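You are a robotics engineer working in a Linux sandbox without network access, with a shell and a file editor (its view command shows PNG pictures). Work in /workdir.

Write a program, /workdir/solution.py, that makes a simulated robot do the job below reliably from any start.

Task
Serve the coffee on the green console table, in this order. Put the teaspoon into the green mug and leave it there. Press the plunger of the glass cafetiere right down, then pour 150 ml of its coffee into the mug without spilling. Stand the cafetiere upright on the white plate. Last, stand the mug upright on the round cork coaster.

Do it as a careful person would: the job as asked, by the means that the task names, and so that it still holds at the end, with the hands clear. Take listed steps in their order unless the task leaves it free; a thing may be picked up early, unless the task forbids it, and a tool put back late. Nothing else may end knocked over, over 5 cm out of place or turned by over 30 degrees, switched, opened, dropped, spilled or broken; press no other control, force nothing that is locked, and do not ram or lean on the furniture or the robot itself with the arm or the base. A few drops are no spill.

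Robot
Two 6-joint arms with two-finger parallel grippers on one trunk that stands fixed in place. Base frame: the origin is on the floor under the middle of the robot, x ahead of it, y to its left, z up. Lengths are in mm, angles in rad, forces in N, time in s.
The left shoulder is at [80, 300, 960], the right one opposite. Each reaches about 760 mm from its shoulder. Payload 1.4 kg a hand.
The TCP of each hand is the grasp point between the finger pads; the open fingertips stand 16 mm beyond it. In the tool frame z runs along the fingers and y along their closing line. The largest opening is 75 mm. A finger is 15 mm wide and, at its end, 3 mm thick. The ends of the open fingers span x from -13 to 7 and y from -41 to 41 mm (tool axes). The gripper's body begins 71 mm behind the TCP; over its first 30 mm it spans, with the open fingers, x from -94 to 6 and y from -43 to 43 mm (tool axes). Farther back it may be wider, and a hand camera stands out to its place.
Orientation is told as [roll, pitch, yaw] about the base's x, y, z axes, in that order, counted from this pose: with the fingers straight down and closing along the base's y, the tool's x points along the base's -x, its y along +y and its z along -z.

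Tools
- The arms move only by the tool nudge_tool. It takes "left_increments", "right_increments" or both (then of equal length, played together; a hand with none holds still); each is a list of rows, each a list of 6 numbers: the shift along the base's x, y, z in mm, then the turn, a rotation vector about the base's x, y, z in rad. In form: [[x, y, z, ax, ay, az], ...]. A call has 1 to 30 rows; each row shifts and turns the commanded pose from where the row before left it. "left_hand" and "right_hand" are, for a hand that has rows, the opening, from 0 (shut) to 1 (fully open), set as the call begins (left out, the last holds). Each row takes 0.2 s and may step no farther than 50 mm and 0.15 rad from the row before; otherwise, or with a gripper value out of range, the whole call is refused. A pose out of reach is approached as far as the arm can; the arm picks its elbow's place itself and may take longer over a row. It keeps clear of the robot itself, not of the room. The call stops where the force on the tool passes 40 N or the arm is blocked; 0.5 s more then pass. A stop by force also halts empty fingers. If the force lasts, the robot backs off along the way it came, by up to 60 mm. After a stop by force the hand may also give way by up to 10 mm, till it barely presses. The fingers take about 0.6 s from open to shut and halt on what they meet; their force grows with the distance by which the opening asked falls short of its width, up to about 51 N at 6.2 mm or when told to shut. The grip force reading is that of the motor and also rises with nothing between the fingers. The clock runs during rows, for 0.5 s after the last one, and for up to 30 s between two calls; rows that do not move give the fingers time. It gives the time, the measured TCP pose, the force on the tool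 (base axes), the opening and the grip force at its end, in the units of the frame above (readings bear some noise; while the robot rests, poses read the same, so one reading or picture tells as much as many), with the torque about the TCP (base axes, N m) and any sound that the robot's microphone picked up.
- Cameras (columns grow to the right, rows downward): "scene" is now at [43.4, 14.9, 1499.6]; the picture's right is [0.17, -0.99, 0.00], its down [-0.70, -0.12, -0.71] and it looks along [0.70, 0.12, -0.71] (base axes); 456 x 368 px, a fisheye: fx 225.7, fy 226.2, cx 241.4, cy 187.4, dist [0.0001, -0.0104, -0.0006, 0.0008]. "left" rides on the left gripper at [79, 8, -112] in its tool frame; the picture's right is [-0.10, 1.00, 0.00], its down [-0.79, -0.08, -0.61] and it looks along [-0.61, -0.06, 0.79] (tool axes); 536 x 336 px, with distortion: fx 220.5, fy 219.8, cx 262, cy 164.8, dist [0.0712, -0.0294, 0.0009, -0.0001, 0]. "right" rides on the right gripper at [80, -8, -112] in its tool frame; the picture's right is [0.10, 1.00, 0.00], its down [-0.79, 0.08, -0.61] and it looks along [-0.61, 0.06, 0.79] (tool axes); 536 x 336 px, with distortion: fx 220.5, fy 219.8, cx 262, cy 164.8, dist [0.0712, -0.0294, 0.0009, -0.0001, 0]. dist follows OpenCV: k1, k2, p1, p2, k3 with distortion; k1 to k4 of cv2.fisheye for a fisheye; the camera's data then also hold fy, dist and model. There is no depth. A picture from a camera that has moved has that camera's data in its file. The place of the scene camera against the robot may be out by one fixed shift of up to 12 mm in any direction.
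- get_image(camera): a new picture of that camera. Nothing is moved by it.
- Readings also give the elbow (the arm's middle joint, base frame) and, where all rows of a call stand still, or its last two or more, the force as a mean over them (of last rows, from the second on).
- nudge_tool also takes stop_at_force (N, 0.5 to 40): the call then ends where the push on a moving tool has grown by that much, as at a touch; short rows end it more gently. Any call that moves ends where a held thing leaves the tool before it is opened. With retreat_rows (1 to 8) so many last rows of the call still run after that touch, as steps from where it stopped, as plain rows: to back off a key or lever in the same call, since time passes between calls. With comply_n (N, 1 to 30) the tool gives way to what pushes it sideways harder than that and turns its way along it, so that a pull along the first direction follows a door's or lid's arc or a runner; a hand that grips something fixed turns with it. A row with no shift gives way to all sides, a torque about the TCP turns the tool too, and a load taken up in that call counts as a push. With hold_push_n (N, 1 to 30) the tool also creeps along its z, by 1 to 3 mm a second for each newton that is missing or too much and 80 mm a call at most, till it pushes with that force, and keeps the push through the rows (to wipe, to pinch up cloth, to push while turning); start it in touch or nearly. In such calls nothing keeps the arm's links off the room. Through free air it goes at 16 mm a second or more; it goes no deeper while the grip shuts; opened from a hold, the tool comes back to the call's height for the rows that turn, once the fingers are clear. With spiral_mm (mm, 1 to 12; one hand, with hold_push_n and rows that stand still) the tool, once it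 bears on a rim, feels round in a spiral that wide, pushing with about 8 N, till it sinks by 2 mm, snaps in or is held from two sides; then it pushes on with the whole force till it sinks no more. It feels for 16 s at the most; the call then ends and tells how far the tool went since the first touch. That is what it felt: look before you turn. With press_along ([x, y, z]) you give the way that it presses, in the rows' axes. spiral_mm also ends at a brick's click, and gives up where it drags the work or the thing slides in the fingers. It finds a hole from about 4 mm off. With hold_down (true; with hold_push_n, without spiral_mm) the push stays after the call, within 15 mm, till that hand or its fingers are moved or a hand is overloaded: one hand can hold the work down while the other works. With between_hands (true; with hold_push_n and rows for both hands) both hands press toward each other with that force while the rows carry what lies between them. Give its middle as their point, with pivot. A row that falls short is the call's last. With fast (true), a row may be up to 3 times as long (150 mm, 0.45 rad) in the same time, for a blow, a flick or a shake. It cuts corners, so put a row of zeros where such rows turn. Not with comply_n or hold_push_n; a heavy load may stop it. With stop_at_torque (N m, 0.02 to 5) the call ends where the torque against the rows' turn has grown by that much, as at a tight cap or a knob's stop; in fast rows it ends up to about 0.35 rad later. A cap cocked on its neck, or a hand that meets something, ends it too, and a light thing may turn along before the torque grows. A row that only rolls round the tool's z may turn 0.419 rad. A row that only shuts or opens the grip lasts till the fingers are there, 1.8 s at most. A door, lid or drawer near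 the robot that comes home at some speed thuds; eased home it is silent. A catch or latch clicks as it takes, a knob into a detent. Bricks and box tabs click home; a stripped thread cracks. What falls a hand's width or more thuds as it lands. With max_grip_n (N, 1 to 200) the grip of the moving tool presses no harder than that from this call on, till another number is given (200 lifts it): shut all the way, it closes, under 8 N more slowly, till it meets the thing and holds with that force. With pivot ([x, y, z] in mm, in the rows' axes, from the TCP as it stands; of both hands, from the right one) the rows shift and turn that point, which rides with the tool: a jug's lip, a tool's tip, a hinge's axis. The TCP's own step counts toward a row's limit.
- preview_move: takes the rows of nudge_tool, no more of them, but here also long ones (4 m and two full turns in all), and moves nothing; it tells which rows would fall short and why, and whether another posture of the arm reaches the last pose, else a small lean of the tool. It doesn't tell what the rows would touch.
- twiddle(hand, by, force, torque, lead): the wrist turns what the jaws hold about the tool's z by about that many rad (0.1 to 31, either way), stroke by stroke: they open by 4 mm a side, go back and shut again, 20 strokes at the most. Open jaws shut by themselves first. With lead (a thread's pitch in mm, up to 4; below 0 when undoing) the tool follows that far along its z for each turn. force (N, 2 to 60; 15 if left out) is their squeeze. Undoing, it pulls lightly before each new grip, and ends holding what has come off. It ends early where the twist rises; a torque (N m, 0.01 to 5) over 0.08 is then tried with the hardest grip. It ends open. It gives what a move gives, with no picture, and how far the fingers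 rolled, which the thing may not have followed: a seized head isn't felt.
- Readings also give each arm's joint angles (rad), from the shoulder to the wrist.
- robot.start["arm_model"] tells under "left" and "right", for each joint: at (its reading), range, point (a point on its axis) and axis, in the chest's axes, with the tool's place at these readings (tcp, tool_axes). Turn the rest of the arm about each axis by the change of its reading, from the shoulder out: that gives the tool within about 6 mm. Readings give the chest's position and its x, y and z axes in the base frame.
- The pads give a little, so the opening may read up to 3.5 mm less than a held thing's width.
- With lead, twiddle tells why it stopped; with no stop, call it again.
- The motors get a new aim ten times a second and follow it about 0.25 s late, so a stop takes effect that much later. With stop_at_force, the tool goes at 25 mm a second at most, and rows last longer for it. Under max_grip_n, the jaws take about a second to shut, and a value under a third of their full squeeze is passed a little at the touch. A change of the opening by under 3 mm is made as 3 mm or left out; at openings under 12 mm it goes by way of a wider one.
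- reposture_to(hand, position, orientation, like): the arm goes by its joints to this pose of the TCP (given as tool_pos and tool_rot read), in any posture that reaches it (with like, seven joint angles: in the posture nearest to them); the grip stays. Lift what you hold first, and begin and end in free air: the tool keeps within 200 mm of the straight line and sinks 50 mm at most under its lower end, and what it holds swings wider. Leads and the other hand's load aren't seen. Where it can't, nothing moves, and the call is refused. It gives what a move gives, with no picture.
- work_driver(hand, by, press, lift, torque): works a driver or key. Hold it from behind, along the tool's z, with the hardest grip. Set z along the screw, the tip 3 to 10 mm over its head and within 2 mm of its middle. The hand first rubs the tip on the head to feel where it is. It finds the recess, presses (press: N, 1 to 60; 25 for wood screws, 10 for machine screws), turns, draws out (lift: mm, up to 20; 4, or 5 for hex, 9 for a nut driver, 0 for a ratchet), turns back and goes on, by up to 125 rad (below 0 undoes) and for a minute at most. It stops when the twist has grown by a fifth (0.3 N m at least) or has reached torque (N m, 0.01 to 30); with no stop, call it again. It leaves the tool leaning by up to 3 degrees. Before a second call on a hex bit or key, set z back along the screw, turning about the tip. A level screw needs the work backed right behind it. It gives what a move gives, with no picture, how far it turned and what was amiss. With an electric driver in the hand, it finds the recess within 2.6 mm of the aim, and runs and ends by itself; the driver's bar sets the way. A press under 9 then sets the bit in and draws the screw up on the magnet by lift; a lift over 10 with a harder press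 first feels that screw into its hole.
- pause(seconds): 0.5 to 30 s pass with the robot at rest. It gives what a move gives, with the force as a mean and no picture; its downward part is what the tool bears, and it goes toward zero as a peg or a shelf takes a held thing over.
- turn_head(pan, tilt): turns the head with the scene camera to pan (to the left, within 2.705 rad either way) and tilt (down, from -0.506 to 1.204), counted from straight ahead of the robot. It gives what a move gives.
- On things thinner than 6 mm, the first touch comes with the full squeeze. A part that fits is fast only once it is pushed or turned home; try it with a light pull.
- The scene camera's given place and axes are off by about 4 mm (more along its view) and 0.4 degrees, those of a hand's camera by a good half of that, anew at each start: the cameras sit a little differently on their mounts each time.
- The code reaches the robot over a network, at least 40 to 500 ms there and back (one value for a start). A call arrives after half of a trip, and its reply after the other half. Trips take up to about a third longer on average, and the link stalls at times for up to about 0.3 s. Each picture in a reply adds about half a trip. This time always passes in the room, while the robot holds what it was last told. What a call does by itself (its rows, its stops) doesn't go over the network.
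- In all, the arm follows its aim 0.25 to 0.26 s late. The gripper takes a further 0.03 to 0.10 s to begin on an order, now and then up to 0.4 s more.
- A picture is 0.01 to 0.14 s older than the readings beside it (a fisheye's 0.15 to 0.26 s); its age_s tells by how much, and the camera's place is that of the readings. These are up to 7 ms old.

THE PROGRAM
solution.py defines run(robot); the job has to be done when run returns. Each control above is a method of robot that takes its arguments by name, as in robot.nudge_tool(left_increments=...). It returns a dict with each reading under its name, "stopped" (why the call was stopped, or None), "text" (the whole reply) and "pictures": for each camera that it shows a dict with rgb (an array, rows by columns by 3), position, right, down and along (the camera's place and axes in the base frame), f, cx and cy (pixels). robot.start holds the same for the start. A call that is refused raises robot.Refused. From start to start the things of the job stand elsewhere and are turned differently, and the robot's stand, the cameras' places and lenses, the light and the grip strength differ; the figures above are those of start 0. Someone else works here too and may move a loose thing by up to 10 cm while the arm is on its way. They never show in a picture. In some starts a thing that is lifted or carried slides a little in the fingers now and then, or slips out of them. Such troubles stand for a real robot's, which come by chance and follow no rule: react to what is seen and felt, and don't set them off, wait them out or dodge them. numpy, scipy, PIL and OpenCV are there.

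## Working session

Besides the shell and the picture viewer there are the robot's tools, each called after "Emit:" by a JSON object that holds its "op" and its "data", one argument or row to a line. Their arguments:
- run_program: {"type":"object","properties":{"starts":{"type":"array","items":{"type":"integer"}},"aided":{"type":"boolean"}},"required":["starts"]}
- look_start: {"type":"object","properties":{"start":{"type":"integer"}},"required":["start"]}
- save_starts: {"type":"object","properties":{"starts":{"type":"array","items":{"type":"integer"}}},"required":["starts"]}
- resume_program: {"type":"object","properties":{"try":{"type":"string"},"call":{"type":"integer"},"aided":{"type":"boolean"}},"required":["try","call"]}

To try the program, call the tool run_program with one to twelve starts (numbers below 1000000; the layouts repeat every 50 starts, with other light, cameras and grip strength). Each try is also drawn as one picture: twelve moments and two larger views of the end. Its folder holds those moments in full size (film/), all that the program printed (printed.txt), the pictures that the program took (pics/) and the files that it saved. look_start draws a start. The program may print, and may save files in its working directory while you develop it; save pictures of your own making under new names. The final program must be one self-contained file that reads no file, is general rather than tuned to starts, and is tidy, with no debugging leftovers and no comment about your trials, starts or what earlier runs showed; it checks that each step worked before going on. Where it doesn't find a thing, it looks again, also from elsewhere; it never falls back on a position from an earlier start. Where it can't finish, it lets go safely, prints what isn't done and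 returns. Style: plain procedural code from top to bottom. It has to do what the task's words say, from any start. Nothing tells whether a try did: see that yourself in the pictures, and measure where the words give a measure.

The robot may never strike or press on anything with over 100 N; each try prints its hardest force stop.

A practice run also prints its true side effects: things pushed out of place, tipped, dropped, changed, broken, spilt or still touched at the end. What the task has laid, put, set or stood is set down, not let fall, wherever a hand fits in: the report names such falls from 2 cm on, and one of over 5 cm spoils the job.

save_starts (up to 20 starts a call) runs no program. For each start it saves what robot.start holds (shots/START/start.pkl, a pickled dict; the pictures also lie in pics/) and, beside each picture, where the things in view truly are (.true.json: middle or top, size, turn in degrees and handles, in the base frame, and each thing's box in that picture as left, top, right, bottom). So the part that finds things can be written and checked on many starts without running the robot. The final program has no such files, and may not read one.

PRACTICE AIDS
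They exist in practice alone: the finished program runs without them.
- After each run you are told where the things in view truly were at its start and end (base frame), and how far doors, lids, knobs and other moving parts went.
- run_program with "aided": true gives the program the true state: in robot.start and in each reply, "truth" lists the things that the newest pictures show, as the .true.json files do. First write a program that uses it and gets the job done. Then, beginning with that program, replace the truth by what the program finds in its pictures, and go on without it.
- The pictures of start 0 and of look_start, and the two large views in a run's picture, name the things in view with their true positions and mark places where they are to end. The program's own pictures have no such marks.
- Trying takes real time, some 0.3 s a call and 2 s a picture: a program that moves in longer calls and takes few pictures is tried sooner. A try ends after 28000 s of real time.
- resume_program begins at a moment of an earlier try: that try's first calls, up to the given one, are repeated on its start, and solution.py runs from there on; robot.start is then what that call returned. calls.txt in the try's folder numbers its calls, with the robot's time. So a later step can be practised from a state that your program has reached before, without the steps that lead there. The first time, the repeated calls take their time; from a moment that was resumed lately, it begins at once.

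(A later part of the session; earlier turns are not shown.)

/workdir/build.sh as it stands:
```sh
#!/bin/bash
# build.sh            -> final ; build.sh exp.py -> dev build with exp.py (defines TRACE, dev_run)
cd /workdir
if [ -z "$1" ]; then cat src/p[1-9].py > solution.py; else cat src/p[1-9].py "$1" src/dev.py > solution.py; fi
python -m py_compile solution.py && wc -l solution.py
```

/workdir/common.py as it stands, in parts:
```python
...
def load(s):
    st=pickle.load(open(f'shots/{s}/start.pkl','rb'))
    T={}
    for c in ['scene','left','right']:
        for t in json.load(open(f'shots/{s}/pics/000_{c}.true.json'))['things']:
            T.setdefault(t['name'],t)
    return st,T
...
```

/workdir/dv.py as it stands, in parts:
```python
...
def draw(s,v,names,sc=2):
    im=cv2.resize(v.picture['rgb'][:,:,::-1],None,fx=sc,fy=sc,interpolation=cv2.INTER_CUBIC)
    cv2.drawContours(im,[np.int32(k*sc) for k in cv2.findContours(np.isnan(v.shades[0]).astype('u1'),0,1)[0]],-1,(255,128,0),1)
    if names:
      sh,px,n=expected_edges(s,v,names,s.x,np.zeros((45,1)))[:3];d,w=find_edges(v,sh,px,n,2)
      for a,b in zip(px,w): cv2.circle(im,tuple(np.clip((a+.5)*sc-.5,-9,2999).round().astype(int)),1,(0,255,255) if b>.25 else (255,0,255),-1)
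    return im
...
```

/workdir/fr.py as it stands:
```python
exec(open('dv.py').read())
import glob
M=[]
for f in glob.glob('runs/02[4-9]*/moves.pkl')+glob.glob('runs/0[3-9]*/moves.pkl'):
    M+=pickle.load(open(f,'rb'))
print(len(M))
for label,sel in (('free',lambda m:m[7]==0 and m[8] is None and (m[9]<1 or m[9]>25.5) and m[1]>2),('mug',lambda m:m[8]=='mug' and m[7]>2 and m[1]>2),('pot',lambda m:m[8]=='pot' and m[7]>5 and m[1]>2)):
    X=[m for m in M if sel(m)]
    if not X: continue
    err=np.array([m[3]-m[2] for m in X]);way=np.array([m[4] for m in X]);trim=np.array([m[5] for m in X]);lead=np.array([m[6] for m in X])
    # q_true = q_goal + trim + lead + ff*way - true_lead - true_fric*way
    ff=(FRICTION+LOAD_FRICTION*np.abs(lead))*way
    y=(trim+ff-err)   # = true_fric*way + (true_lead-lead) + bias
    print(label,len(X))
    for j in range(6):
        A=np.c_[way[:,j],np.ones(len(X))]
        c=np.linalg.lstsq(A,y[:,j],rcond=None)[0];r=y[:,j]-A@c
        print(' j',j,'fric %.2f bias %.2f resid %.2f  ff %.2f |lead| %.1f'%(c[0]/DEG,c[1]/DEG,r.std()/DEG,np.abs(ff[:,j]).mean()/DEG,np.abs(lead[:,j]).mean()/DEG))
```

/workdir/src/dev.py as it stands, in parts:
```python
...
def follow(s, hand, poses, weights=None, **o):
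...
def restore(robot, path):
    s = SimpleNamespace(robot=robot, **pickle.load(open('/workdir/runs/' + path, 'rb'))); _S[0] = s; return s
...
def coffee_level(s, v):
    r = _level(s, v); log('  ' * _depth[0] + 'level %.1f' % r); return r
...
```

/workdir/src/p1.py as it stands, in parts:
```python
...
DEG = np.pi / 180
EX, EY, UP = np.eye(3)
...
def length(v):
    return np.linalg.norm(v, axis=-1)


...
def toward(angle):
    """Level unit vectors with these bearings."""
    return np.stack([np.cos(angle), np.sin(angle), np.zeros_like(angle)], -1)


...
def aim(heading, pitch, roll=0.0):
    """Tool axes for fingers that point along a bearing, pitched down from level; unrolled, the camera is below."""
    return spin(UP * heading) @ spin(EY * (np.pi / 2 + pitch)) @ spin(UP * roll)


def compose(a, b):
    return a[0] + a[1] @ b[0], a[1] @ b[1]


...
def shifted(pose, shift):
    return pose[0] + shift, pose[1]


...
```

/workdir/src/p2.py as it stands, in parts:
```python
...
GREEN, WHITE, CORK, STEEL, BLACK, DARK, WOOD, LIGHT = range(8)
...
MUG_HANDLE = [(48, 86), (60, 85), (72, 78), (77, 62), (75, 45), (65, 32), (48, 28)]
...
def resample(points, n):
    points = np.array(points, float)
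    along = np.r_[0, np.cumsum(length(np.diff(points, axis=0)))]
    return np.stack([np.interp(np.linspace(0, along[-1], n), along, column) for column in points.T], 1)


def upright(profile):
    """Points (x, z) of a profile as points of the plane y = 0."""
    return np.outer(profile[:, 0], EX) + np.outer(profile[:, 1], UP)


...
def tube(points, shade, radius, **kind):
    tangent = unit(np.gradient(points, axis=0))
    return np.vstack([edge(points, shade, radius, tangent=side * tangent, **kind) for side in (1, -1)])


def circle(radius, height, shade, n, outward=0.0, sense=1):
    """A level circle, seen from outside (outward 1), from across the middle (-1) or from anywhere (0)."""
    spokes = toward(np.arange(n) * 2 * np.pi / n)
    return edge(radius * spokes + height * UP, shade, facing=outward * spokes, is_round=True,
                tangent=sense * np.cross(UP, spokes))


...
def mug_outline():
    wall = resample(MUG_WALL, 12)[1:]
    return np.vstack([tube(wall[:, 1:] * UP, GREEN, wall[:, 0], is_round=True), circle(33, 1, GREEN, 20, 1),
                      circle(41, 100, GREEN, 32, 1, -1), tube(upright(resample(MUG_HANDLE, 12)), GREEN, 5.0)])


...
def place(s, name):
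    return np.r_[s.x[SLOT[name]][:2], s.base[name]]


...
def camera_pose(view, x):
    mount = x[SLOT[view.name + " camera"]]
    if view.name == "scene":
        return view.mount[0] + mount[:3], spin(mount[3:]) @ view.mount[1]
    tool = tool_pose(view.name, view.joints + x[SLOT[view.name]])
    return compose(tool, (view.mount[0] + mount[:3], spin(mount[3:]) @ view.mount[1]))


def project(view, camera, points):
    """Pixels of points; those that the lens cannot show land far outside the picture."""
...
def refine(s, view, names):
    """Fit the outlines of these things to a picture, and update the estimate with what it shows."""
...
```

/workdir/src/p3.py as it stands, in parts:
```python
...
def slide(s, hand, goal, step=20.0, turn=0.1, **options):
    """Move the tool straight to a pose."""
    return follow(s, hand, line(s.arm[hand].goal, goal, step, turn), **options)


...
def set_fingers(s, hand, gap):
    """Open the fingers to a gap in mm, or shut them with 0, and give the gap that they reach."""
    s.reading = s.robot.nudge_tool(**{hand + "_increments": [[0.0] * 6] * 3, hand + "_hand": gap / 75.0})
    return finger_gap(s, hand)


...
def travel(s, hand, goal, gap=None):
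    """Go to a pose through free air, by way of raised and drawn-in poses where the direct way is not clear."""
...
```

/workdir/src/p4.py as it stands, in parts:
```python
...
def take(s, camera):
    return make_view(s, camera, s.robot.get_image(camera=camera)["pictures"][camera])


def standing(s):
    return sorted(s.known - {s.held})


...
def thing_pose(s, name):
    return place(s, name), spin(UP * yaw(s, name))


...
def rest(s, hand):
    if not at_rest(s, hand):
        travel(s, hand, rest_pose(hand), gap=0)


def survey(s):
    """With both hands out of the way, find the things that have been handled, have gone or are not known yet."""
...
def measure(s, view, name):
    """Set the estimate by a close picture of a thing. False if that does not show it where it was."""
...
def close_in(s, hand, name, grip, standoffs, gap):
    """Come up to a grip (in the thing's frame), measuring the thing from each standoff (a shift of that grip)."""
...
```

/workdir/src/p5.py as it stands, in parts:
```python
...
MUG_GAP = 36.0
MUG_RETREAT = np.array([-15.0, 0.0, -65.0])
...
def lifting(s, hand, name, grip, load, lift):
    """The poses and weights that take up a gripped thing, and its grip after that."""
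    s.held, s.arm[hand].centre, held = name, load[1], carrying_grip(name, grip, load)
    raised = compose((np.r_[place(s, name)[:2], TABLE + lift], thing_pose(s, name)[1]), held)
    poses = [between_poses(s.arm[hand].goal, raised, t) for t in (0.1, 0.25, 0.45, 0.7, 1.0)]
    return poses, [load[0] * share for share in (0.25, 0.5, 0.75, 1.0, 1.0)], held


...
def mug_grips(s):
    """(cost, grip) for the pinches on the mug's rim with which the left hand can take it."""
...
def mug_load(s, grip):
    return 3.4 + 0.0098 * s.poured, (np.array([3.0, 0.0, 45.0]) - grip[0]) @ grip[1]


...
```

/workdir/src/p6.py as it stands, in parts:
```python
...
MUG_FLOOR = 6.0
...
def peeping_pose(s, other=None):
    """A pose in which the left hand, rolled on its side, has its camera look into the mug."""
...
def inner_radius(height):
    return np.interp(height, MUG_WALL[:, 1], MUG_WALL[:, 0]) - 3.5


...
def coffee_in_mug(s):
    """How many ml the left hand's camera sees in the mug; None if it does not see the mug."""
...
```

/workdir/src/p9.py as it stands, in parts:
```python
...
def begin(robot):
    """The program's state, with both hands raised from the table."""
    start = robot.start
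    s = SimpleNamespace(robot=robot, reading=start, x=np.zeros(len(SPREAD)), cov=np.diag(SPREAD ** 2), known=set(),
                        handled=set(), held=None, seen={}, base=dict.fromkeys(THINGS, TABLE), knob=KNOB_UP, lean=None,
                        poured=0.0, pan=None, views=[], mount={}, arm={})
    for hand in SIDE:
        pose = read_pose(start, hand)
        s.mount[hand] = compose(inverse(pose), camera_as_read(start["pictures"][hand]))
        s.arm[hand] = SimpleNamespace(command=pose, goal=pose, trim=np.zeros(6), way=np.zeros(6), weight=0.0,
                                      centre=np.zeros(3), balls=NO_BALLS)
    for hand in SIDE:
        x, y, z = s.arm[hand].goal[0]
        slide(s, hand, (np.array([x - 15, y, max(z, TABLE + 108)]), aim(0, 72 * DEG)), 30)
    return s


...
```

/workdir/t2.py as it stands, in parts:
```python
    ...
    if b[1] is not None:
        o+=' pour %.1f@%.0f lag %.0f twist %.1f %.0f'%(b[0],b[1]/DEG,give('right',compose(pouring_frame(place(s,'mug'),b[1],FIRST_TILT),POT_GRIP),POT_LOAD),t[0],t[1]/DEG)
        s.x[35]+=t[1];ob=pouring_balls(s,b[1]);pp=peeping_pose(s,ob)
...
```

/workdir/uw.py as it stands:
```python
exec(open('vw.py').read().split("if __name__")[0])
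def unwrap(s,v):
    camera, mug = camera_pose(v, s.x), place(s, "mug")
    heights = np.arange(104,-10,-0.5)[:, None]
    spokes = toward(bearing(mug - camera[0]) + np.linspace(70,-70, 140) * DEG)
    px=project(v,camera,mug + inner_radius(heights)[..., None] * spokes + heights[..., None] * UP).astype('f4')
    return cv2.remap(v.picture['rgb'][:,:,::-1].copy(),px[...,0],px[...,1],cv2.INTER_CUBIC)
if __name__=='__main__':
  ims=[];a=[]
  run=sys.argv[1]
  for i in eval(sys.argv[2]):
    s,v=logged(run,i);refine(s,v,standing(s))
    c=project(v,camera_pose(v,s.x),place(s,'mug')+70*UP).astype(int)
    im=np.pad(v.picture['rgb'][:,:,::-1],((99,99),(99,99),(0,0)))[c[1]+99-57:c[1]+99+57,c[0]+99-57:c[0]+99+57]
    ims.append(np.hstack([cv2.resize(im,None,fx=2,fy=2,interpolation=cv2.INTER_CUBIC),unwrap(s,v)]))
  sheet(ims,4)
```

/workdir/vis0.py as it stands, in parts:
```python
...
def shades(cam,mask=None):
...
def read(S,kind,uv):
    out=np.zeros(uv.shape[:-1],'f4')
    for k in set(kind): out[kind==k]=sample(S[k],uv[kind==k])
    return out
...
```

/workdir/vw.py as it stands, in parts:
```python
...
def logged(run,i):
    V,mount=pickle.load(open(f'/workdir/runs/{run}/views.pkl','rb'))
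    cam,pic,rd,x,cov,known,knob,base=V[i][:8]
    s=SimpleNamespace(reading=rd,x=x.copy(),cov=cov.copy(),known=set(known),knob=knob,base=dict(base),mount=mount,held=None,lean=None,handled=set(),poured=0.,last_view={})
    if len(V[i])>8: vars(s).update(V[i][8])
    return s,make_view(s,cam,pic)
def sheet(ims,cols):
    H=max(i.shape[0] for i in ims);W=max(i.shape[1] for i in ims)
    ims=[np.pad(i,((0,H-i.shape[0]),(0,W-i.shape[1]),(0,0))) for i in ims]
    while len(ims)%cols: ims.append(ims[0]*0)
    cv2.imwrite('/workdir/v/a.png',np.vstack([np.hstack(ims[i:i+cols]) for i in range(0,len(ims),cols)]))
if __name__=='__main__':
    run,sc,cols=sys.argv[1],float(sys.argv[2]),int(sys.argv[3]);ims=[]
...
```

View /workdir/v/a.png

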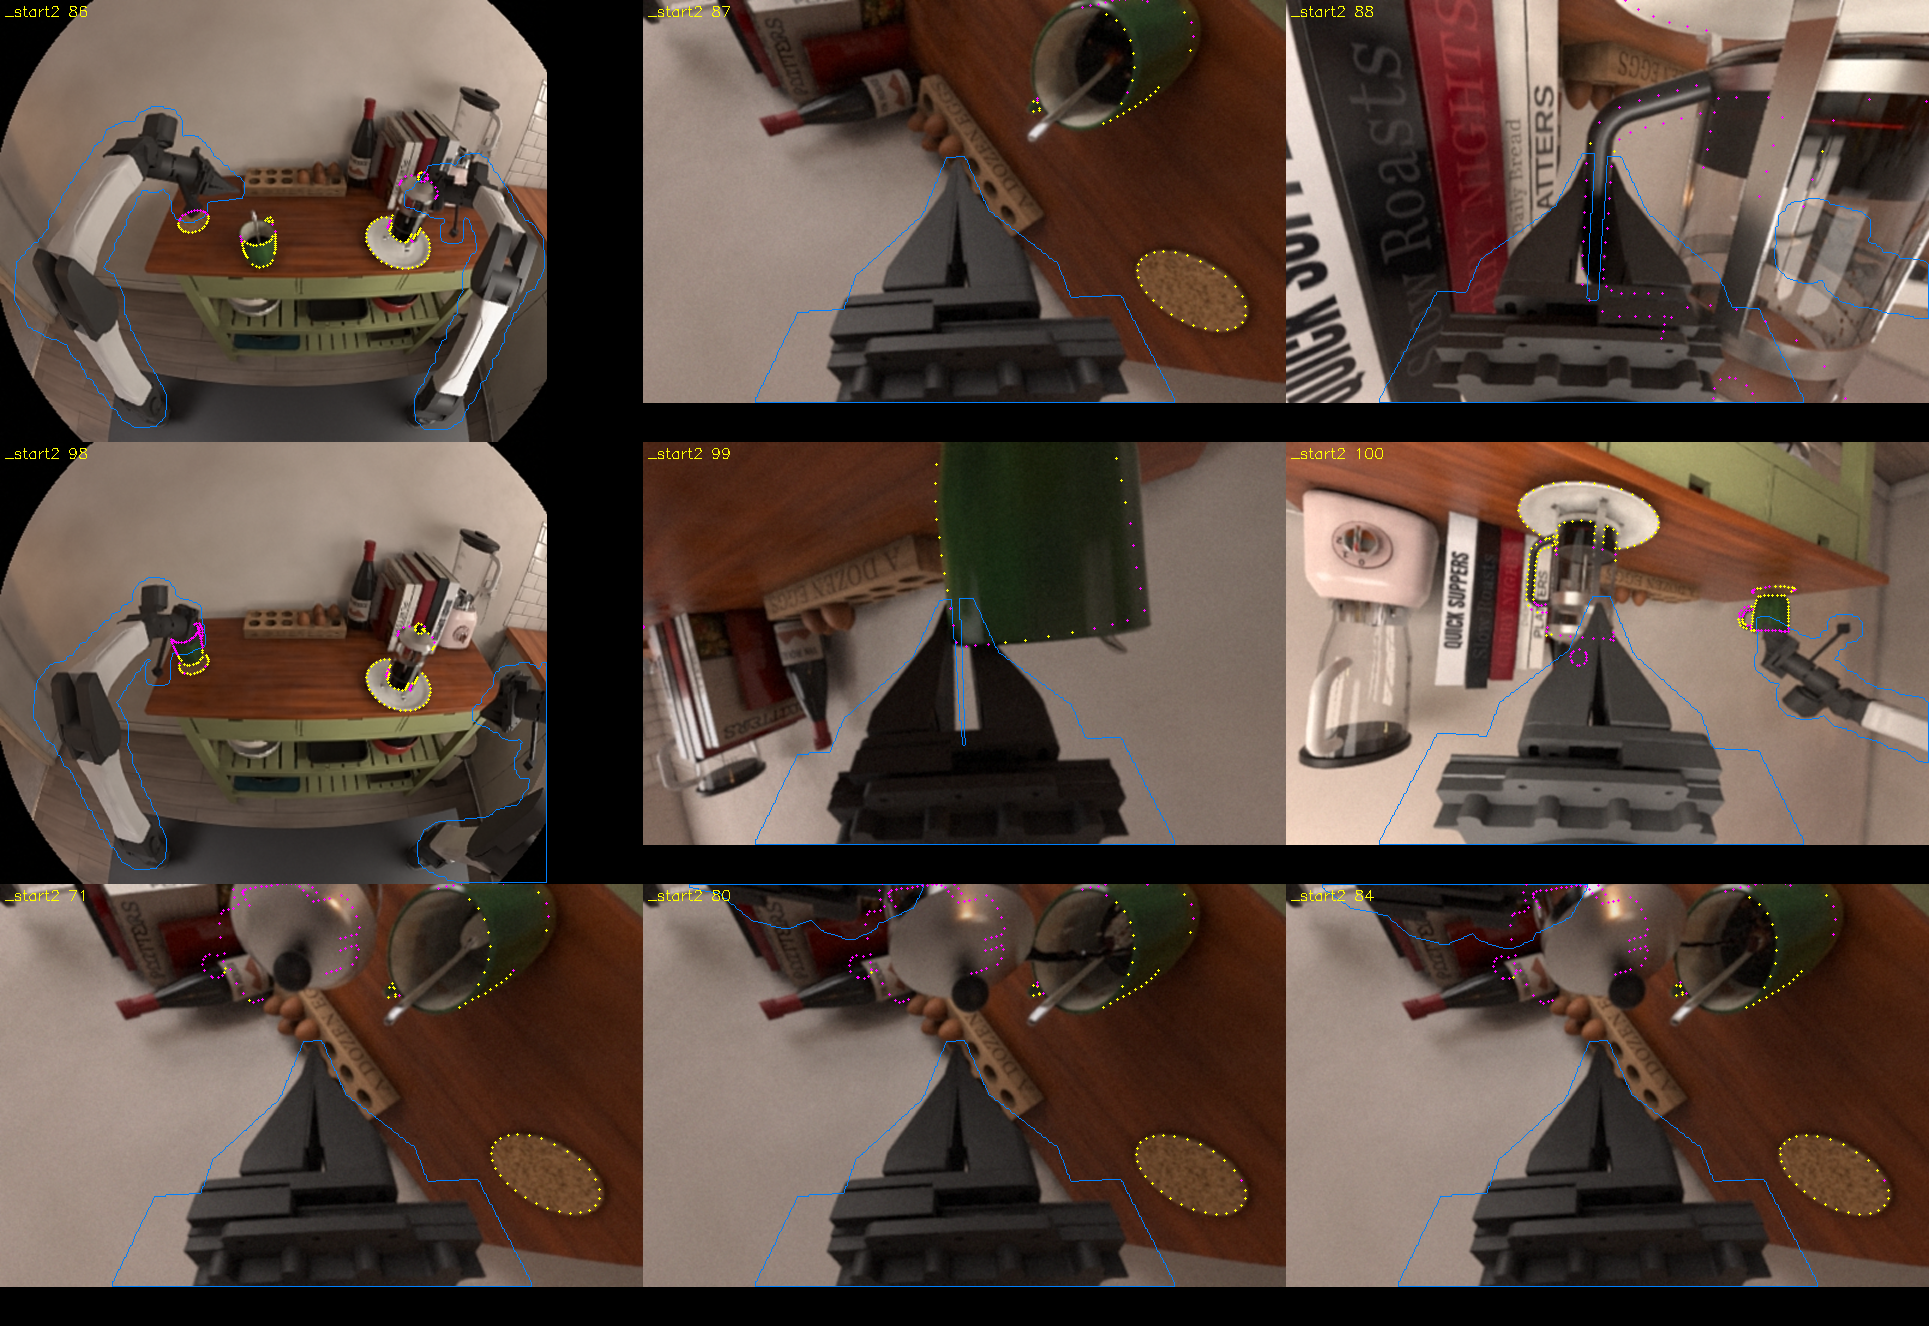

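```bash
cd /workdir; grep SNAP runs/024_start2/log.txt | tail -2; grep SNAP runs/023_start5/log.txt | tail -2; tail -2 runs/024_start2/calls.txt | cut -c1-100; cat > src/x2.py <<'E'

TRACE = ''
def dev_run(robot):
    import glob
    best = None
    for f in glob.glob('/workdir/runs/02[34]_start[25]/snap_*.pkl'):
        d = pickle.load(open(f, 'rb'))
        e = abs(d['reading']['time'] - robot.start['time']) + length(np.array(d['reading']['left_tool_pos']) - robot.start['left_tool_pos'])
        if best is None or e < best[0]: best = (e, f)
    s = restore(robot, best[1].split('runs/')[1]); s.last_view = {}; s.reading = robot.start
    print(best)
    m = place(s, 'mug')
    p = peeping_pose(s)
    for d in ([0, 0, 0], [-10, 0, 25], [0, -20, -10]):
        travel(s, 'left', shifted(p, np.array(d, float)), 0)
        v = take(s, 'left'); ok = measure(s, v, 'mug'); print(ok, 'level %.1f' % coffee_level(s, v), 'ml %.0f' % coffee_in_mug(s))
    rest(s, 'left')
    grip = mug_grips(s)[0][1]
    close_in(s, "left", "mug", grip, [grip[1] @ MUG_RETREAT + 15 * UP], MUG_GAP)
    slide(s, "left", compose(thing_pose(s, "mug"), grip), 9)
    set_fingers(s, "left", 0)
    poses, weights, held = lifting(s, "left", "mug", grip, mug_load(s, grip), 120)
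    follow(s, 'left', poses, weights)
    g = s.arm['left'].goal
    goal = np.array([470., 300, 1150]), aim(0, 20 * DEG)
    slide(s, 'left', goal)
    side = np.sign(grip[0] @ grip[1][:, 1])
    slide(s, 'left', (goal[0], aim(0, -10 * DEG, -side * 112 * DEG)))
    take(s, 'left'); take(s, 'scene')
    robot.pause(seconds=15)
    take(s, 'left')
E
./build.sh src/x2.py; sed -i 's/poured=0.0, pan=None, views=\[\], mount={}, arm={})/poured=0.0, pan=None, views=[], last_view={}, mount={}, arm={})/' src/p9.py
```

```text
 396.9 SNAP 12 calls 237
 432.8 SNAP 13 calls 258
 268.2 SNAP 7 calls 143
 309.1 SNAP 8 calls 166
257 433.0 s get_image
258 433.1 s get_image
1624 solution.py
```

Emit:
{"op": "resume_program", "data": {
  "try": "024_start2",
  "call": 258
}}

```text
start 2: the program ran to its end; ended at 455 s after 13 calls; force stops 0; side effects: none; picture: runs/025_start2/film.png
truly, at the start (base frame, mm): teaspoon middle [491.0, -104.0, 919.0], turned 48.0 degrees; green mug middle [565.0, 100.0, 962.0], turned -109.0 degrees; cafetiere plunger middle [629.0, -110.0, 1115.0], slid to 0.2 (shut 0.0, open 118.0); cafetiere middle [640.0, -85.0, 996.0], turned 67.0 degrees; side plate middle [534.0, -325.0, 922.0], turned -169.0 degrees; coaster middle [633.0, 302.0, 915.0], turned 63.0 degrees; middle console drawer middle [597.0, -190.0, 808.0], slid to 0.0 (shut 0.0, open 270.0); left console drawer middle [597.0, 126.0, 808.0], slid to 0.0 (shut 0.0, open 270.0); right console drawer middle [597.0, -507.0, 808.0], slid to 0.0 (shut 0.0, open 270.0); cafetiere lid middle [629.0, -110.0, 1094.0], turned 67.0 degrees
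truly, at the end (base frame, mm): teaspoon middle [646.0, 309.0, 979.0], turned -139.0 degrees; green mug middle [657.0, 299.0, 968.0], turned -8.0 degrees; cafetiere plunger middle [536.0, -326.0, 1004.0], slid to 118.0 (shut 0.0, open 118.0); cafetiere middle [557.0, -344.0, 1002.0], turned -42.0 degrees; side plate middle [534.0, -325.0, 922.0], turned -169.0 degrees; coaster middle [633.0, 302.0, 915.0], turned 63.0 degrees; cafetiere lid middle [536.0, -326.0, 1100.0], turned -40.0 degrees; left console drawer middle [597.0, 126.0, 808.0], slid to 0.0 (shut 0.0, open 270.0); egg middle [785.0, -53.0, 968.0], turned 180.0 degrees; egg rack middle [812.0, -25.0, 933.0], turned -180.0 degrees; right console drawer middle [597.0, -507.0, 808.0], slid to 0.0 (shut 0.0, open 270.0); egg middle [785.0, -108.0, 968.0], turned 180.0 degrees
truly, parts that move: cafetiere plunger slides from 0 (shut) to 118 (open) mm: 0.2 at the start, 0.2 to 118 on the way, 118 at the end; middle console drawer slides from 0 (shut) to 270 (open) mm: 0 at the start, 0 to 0 on the way, 0 at the end; left console drawer slides from 0 (shut) to 270 (open) mm: 0 at the start, 0 to 0 on the way, 0 at the end; right console drawer slides from 0 (shut) to 270 (open) mm: 0 at the start, 0 to 0 on the way, 0 at the end; blender dial turns from 0 (shut) to 90 (open) degrees: 0 at the start, 0 to 0 on the way, 0 at the end
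(np.float64(0.5449489742782688), '/workdir/runs/024_start2/snap_13.pkl')
True level 45.5 ml 163
True level 46.5 ml 163
True level 45.9 ml 160
^^^^^^^^^^^^^^^^^^^^^^^^^^^^
  File "solution.py", line 789, in <genexpr>
    return not any(has_gone(s, views, name, 0.4) for name in standing(s))
                   ~~~~~~~~^^^^^^^^^^^^^^^^^^^^^
  File "solution.py", line 739, in has_gone
    shown = np.isfinite(found + before)
                        ~~~~~~^~~~~~~~
ValueError: operands could not be broadcast together with shapes (284,) (268,)
```

Emit:
{"op": "resume_program", "data": {
  "try": "023_start5",
  "call": 166
}}

```text
start 5: the program ran to its end; ended at 335 s after 13 calls; force stops 0; side effects: none; picture: runs/026_start5/film.png
truly, at the start (base frame, mm): teaspoon middle [468.0, 55.0, 919.0], turned 102.0 degrees; green mug middle [652.0, 164.0, 962.0], turned 11.0 degrees; cafetiere plunger middle [565.0, -40.0, 1115.0], slid to 0.2 (shut 0.0, open 118.0); cafetiere middle [592.0, -34.0, 996.0], turned 12.0 degrees; side plate middle [533.0, -320.0, 922.0], turned 110.0 degrees; coaster middle [594.0, 305.0, 915.0], turned -52.0 degrees; left console drawer middle [597.0, 176.0, 808.0], slid to 0.0 (shut 0.0, open 270.0); middle console drawer middle [597.0, -140.0, 808.0], slid to 0.0 (shut 0.0, open 270.0); right console drawer middle [597.0, -457.0, 808.0], slid to 0.0 (shut 0.0, open 270.0); cafetiere lid middle [565.0, -40.0, 1094.0], turned 12.0 degrees
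truly, at the end (base frame, mm): teaspoon middle [605.0, 310.0, 982.0], turned 178.0 degrees; green mug middle [617.0, 314.0, 968.0], turned 4.0 degrees; cafetiere plunger middle [537.0, -318.0, 1004.0], slid to 118.0 (shut 0.0, open 118.0); cafetiere middle [559.0, -335.0, 1002.0], turned -39.0 degrees; side plate middle [533.0, -320.0, 922.0], turned 110.0 degrees; coaster middle [594.0, 305.0, 915.0], turned -52.0 degrees; cafetiere lid middle [537.0, -318.0, 1100.0], turned -39.0 degrees; left console drawer middle [597.0, 176.0, 808.0], slid to 0.0 (shut 0.0, open 270.0); right console drawer middle [597.0, -457.0, 808.0], slid to 0.0 (shut 0.0, open 270.0); blender dial middle [691.0, -568.0, 986.0], turned to 0.0 degrees (shut 0.0, open 90.0); egg middle [785.0, -3.0, 968.0], turned 180.0 degrees; egg rack middle [812.0, 25.0, 933.0], turned -180.0 degrees
truly, parts that move: cafetiere plunger slides from 0 (shut) to 118 (open) mm: 0.2 at the start, 0.2 to 118 on the way, 118 at the end; left console drawer slides from 0 (shut) to 270 (open) mm: 0 at the start, 0 to 0 on the way, 0 at the end; middle console drawer slides from 0 (shut) to 270 (open) mm: 0 at the start, 0 to 0 on the way, 0 at the end; right console drawer slides from 0 (shut) to 270 (open) mm: 0 at the start, 0 to 0 on the way, 0 at the end; blender dial turns from 0 (shut) to 90 (open) degrees: 0 at the start, 0 to 0 on the way, 0 at the end; blender rotor turns from 0 (shut) to 360 (open) degrees: -0 at the start, -0 to -0 on the way, -0 at the end
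(np.float64(1.3236067977500465), '/workdir/runs/023_start5/snap_8.pkl')
True level 40.7 ml 138
True level 40.7 ml 140
True level 41.4 ml 139
^^^^^^^^^^^^^^^^^^^^^^^^^^^^
  File "solution.py", line 789, in <genexpr>
    return not any(has_gone(s, views, name, 0.4) for name in standing(s))
                   ~~~~~~~~^^^^^^^^^^^^^^^^^^^^^
  File "solution.py", line 739, in has_gone
    shown = np.isfinite(found + before)
                        ~~~~~~^~~~~~~~
ValueError: operands could not be broadcast together with shapes (284,) (268,)
```

```bash
cd /workdir; python - <<'E'
t=open('src/x2.py').read()
t=t.replace("    m = place(s, 'mug')\n","    s.known.discard('pot'); s.seen = {}; s.handled = set(s.known); survey(s)\n").replace("for d in ([0, 0, 0], [-10, 0, 25], [0, -20, -10]):","for d in ([0, 0, 0],):")
open('src/x2.py','w').write(t)
E
./build.sh src/x2.py
```

```text
1624 solution.py
```

Emit:
{"op": "resume_program", "data": {
  "try": "024_start2",
  "call": 258
}}

```text
start 2: the program ran to its end; ended at 486 s after 20 calls; force stops 0; side effects: green mug tipped; spilled 168 ml or g; green mug is still touched; teaspoon is still touched; something was spilt; picture: runs/027_start2/film.png
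truly, at the start (base frame, mm): teaspoon middle [491.0, -104.0, 919.0], turned 48.0 degrees; green mug middle [565.0, 100.0, 962.0], turned -109.0 degrees; cafetiere plunger middle [629.0, -110.0, 1115.0], slid to 0.2 (shut 0.0, open 118.0); cafetiere middle [640.0, -85.0, 996.0], turned 67.0 degrees; side plate middle [534.0, -325.0, 922.0], turned -169.0 degrees; coaster middle [633.0, 302.0, 915.0], turned 63.0 degrees; middle console drawer middle [597.0, -190.0, 808.0], slid to 0.0 (shut 0.0, open 270.0); left console drawer middle [597.0, 126.0, 808.0], slid to 0.0 (shut 0.0, open 270.0); right console drawer middle [597.0, -507.0, 808.0], slid to 0.0 (shut 0.0, open 270.0); cafetiere lid middle [629.0, -110.0, 1094.0], turned 67.0 degrees
truly, at the end (base frame, mm): teaspoon middle [466.0, 275.0, 1155.0], turned 84.0 degrees; green mug middle [487.0, 302.0, 1206.0], turned -32.0 degrees; cafetiere plunger middle [536.0, -326.0, 1004.0], slid to 118.0 (shut 0.0, open 118.0); cafetiere middle [557.0, -344.0, 1002.0], turned -42.0 degrees; side plate middle [534.0, -325.0, 922.0], turned -169.0 degrees; coaster middle [633.0, 302.0, 915.0], turned 63.0 degrees; cafetiere lid middle [536.0, -326.0, 1100.0], turned -40.0 degrees; left console drawer middle [597.0, 126.0, 808.0], slid to 0.0 (shut 0.0, open 270.0); right console drawer middle [597.0, -507.0, 808.0], slid to 0.0 (shut 0.0, open 270.0)
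truly, parts that move: cafetiere plunger slides from 0 (shut) to 118 (open) mm: 0.2 at the start, 0.2 to 118 on the way, 118 at the end; middle console drawer slides from 0 (shut) to 270 (open) mm: 0 at the start, 0 to 0 on the way, 0 at the end; left console drawer slides from 0 (shut) to 270 (open) mm: 0 at the start, 0 to 0 on the way, 0 at the end; right console drawer slides from 0 (shut) to 270 (open) mm: 0 at the start, 0 to 0 on the way, 0 at the end
(np.float64(0.4414213562373932), '/workdir/runs/024_start2/snap_13.pkl')
True level 45.0 ml 157
```

Emit:
{"op": "resume_program", "data": {
  "try": "023_start5",
  "call": 166
}}

```text
start 5: the program ran to its end; ended at 369 s after 20 calls; force stops 0; side effects: green mug tipped; spilled 145 ml or g; green mug is still touched; teaspoon is still touched; something was spilt; picture: runs/028_start5/film.png
truly, at the start (base frame, mm): teaspoon middle [468.0, 55.0, 919.0], turned 102.0 degrees; green mug middle [652.0, 164.0, 962.0], turned 11.0 degrees; cafetiere plunger middle [565.0, -40.0, 1115.0], slid to 0.2 (shut 0.0, open 118.0); cafetiere middle [592.0, -34.0, 996.0], turned 12.0 degrees; side plate middle [533.0, -320.0, 922.0], turned 110.0 degrees; coaster middle [594.0, 305.0, 915.0], turned -52.0 degrees; left console drawer middle [597.0, 176.0, 808.0], slid to 0.0 (shut 0.0, open 270.0); middle console drawer middle [597.0, -140.0, 808.0], slid to 0.0 (shut 0.0, open 270.0); right console drawer middle [597.0, -457.0, 808.0], slid to 0.0 (shut 0.0, open 270.0); cafetiere lid middle [565.0, -40.0, 1094.0], turned 12.0 degrees
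truly, at the end (base frame, mm): green mug middle [490.0, 306.0, 1208.0], turned 44.0 degrees; cafetiere plunger middle [537.0, -318.0, 1004.0], slid to 118.0 (shut 0.0, open 118.0); cafetiere middle [559.0, -335.0, 1002.0], turned -39.0 degrees; side plate middle [533.0, -320.0, 922.0], turned 110.0 degrees; coaster middle [594.0, 305.0, 915.0], turned -52.0 degrees; cafetiere lid middle [537.0, -318.0, 1100.0], turned -39.0 degrees; left console drawer middle [597.0, 176.0, 808.0], slid to 0.0 (shut 0.0, open 270.0); right console drawer middle [597.0, -457.0, 808.0], slid to 0.0 (shut 0.0, open 270.0); blender dial middle [691.0, -568.0, 986.0], turned to 0.0 degrees (shut 0.0, open 90.0)
truly, parts that move: cafetiere plunger slides from 0 (shut) to 118 (open) mm: 0.2 at the start, 0.2 to 118 on the way, 118 at the end; left console drawer slides from 0 (shut) to 270 (open) mm: 0 at the start, 0 to 0 on the way, 0 at the end; middle console drawer slides from 0 (shut) to 270 (open) mm: 0 at the start, 0 to 0 on the way, 0 at the end; right console drawer slides from 0 (shut) to 270 (open) mm: 0 at the start, 0 to 0 on the way, 0 at the end; blender dial turns from 0 (shut) to 90 (open) degrees: 0 at the start, 0 to 0 on the way, 0 at the end
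(np.float64(1.512310562561743), '/workdir/runs/023_start5/snap_8.pkl')
True level 41.4 ml 139
```

```bash
cd /workdir; export OMP_NUM_THREADS=1 OPENBLAS_NUM_THREADS=1
python - <<'E'
__name__='x'
exec(open('uw.py').read())
def vol(l,f=4): return np.pi * np.mean(inner_radius(np.linspace(f, l, 20)) ** 2) * (l - f) / 1000
for run,idx in (('024_start2',range(70,86)),('023_start5',range(40,53))):
  for infl in (0,2.5):
    o=[]
    for i in idx:
        s,v=logged(run,i)
        if v.name!='left': continue
        s.known.discard('pot');s.cov[30:33,30:33]+=np.diag([infl,infl,infl*DEG])**2
        refine(s,v,standing(s));l=coffee_level(s,v);o.append('%.0f'%vol(l))
    print(run,infl,' '.join(o))
E
python uw.py 024_start2 "[70,78,79,80,81,83,84,85]"
```

```text
024_start2 0 6 6 6 6 6 6 6 6 6 33 48 88 129 143 163 180
024_start2 2.5 6 6 6 6 6 6 6 6 6 33 48 88 129 142 163 178
023_start5 0 6 6 6 6 6 6 6 6 6 6 6 120 150
023_start5 2.5 6 6 6 6 6 6 6 6 6 6 6 120 150
```

View /workdir/v/a.png

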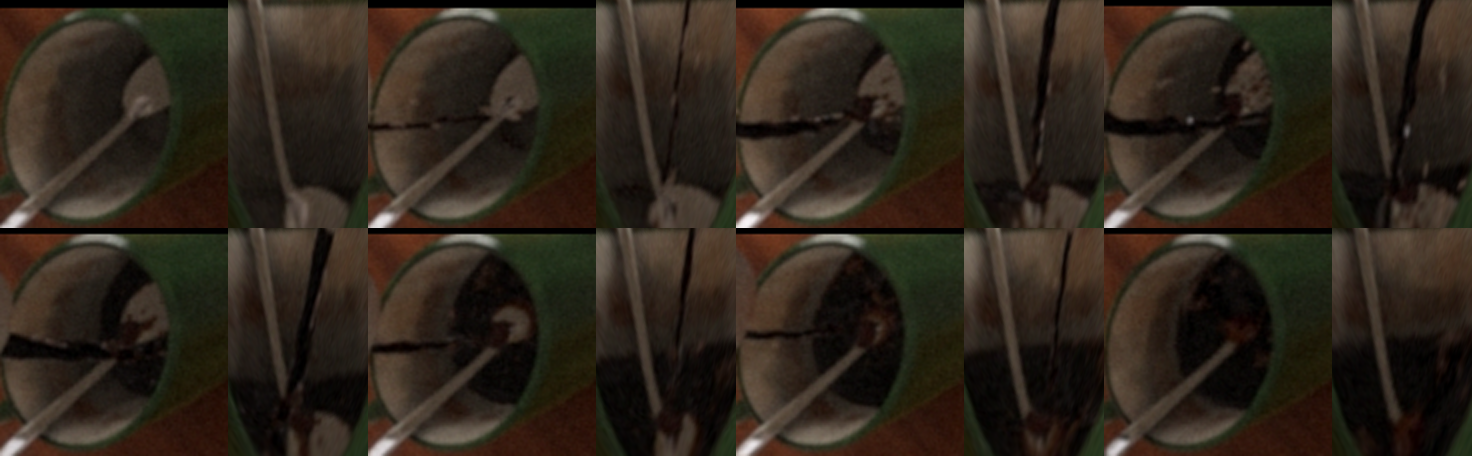

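```bash
cd /workdir; export OMP_NUM_THREADS=1 OPENBLAS_NUM_THREADS=1; grep "pic.*left" runs/027_start2/log.txt | head -4 | tr '\n' ';'; grep "pic.*left" runs/025_start2/log.txt | tr '\n' ';'; cat > ov.py <<'E'
exec(open('/workdir/vw.py').read().split("if __name__")[0])
def vol(l,f=4): return np.pi * np.mean(inner_radius(np.linspace(f, l, 20)) ** 2) * (l - f) / 1000
def over(s,v,l,tag='',sc=4,R=60):
    cam,m=camera_pose(v,s.x),place(s,'mug');c=project(v,cam,m+75*UP).astype(int)
    im=np.pad(v.picture['rgb'][:,:,::-1],((99,99),(99,99),(0,0)))[c[1]+99-R:c[1]+99+R,c[0]+99-R:c[0]+99+R]
    im=cv2.resize(np.uint8(255*(im/255)**.55),None,fx=sc,fy=sc,interpolation=cv2.INTER_CUBIC)
    for r,h,col in ((43,99,(0,255,255)),(39.5,99,(255,255,0)),(inner_radius(l),l,(0,0,255))):
        for p in project(v,cam,m+r*toward(np.arange(36)*10*DEG)+h*UP): cv2.circle(im,tuple(np.int32((p-c+R+.5)*sc)),1,col,-1)
    cv2.putText(im,tag+' %.1f %.0f'%(l,vol(l)),(4,16),0,.5,(0,255,255),1);return im
if __name__=='__main__':
    ims=[]
    for a in sys.argv[1:]:
        r,i=a.split('/');s,v=logged(r,int(i));s.known.discard('pot');s.cov[30:33,30:33]+=np.diag([2.5,2.5,3*DEG])**2
        refine(s,v,standing(s));ims.append(over(s,v,coffee_level(s,v),a))
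    sheet(ims,4)
E
python ov.py 024_start2/84 024_start2/85 024_start2/87 025_start2/0 025_start2/2 025_start2/4 023_start5/52 026_start5/0
```

```text
 433.1 pic 1 left; 445.7 pic 3 left; 445.7   pic 4 left; 457.2   pic 7 left; 439.1 pic 0 left; 439.1   pic 1 left; 441.0 pic 2 left; 441.0   pic 3 left; 442.8 pic 4 left; 442.8   pic 5 left;
```

View /workdir/v/a.png

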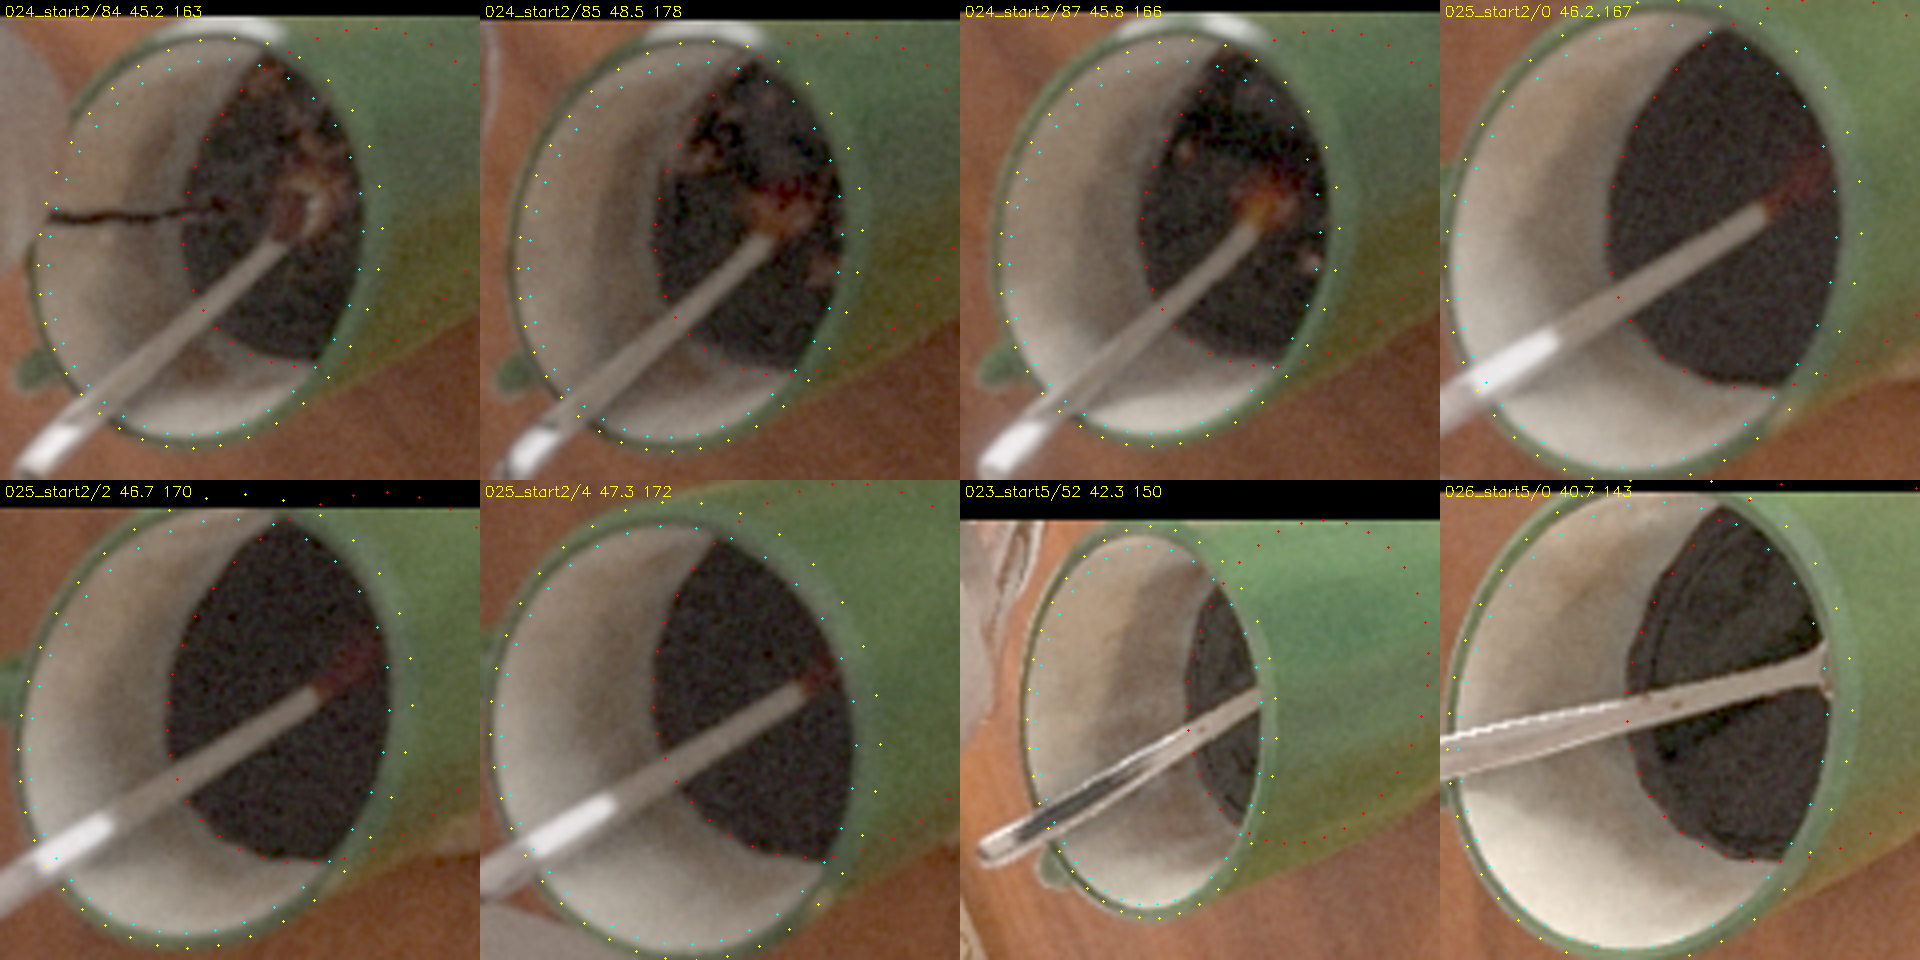

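```bash
cd /workdir; export OMP_NUM_THREADS=1 OPENBLAS_NUM_THREADS=1; python - <<'E'
p='src/p2.py';t=open(p).read()
t=t.replace('''                      circle(41, 100, GREEN, 32, 1, -1), tube(upright(resample(MUG_HANDLE, 12)), GREEN, 5.0)])''',
'''                      circle(40.3, 99.7, GREEN, 32, 1, -1), circle(40, 98, STEEL, 24, -1),
                      tube(upright(resample(MUG_HANDLE, 12)), GREEN, 5.0)])''')
open(p,'w').write(t)
E
python ov.py 024_start2/84 024_start2/85 024_start2/87 025_start2/0 025_start2/2 025_start2/4 023_start5/52 026_start5/0
```

```text
(no output)
```

View /workdir/v/a.png

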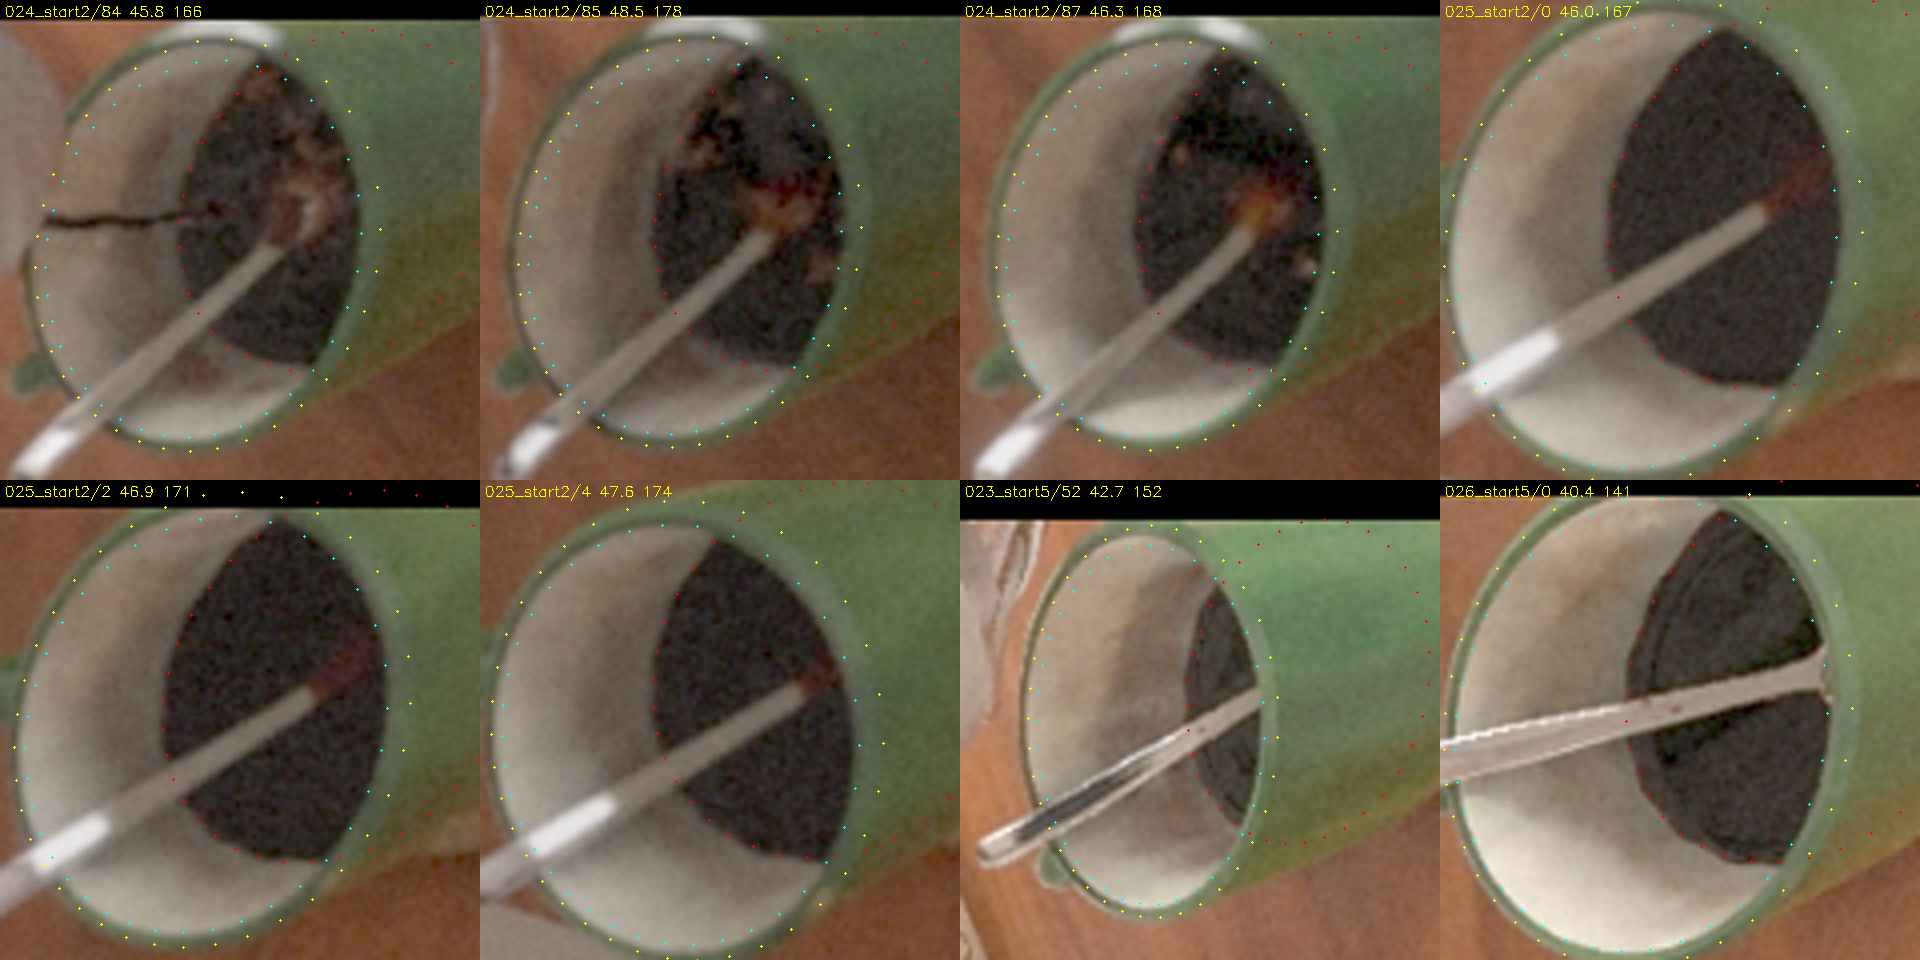

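```bash
cd /workdir; export OMP_NUM_THREADS=1 OPENBLAS_NUM_THREADS=1; python - <<'E'
__name__='x'
exec(open('ov.py').read())
ims=[]
for r,i in (('024_start2',85),('025_start2',4),('026_start5',0)):
    s,v=logged(r,i);s.known.discard('pot');s.cov[30:33,30:33]+=np.diag([2.5,2.5,3*DEG])**2
    refine(s,v,standing(s))
    im=draw(s,v,['mug'],3)[:480,900:1608]
    m=[cv2.cvtColor(cv2.resize(np.uint8(np.nan_to_num(v.shades[k])*255),None,fx=3,fy=3)[:480,900:1500],cv2.COLOR_GRAY2BGR) for k in (GREEN,STEEL)]
    ims.append(np.hstack([np.uint8(255*(im/255)**.6)]+m))
sheet(ims,1)
E
```

```text
(no output)
```

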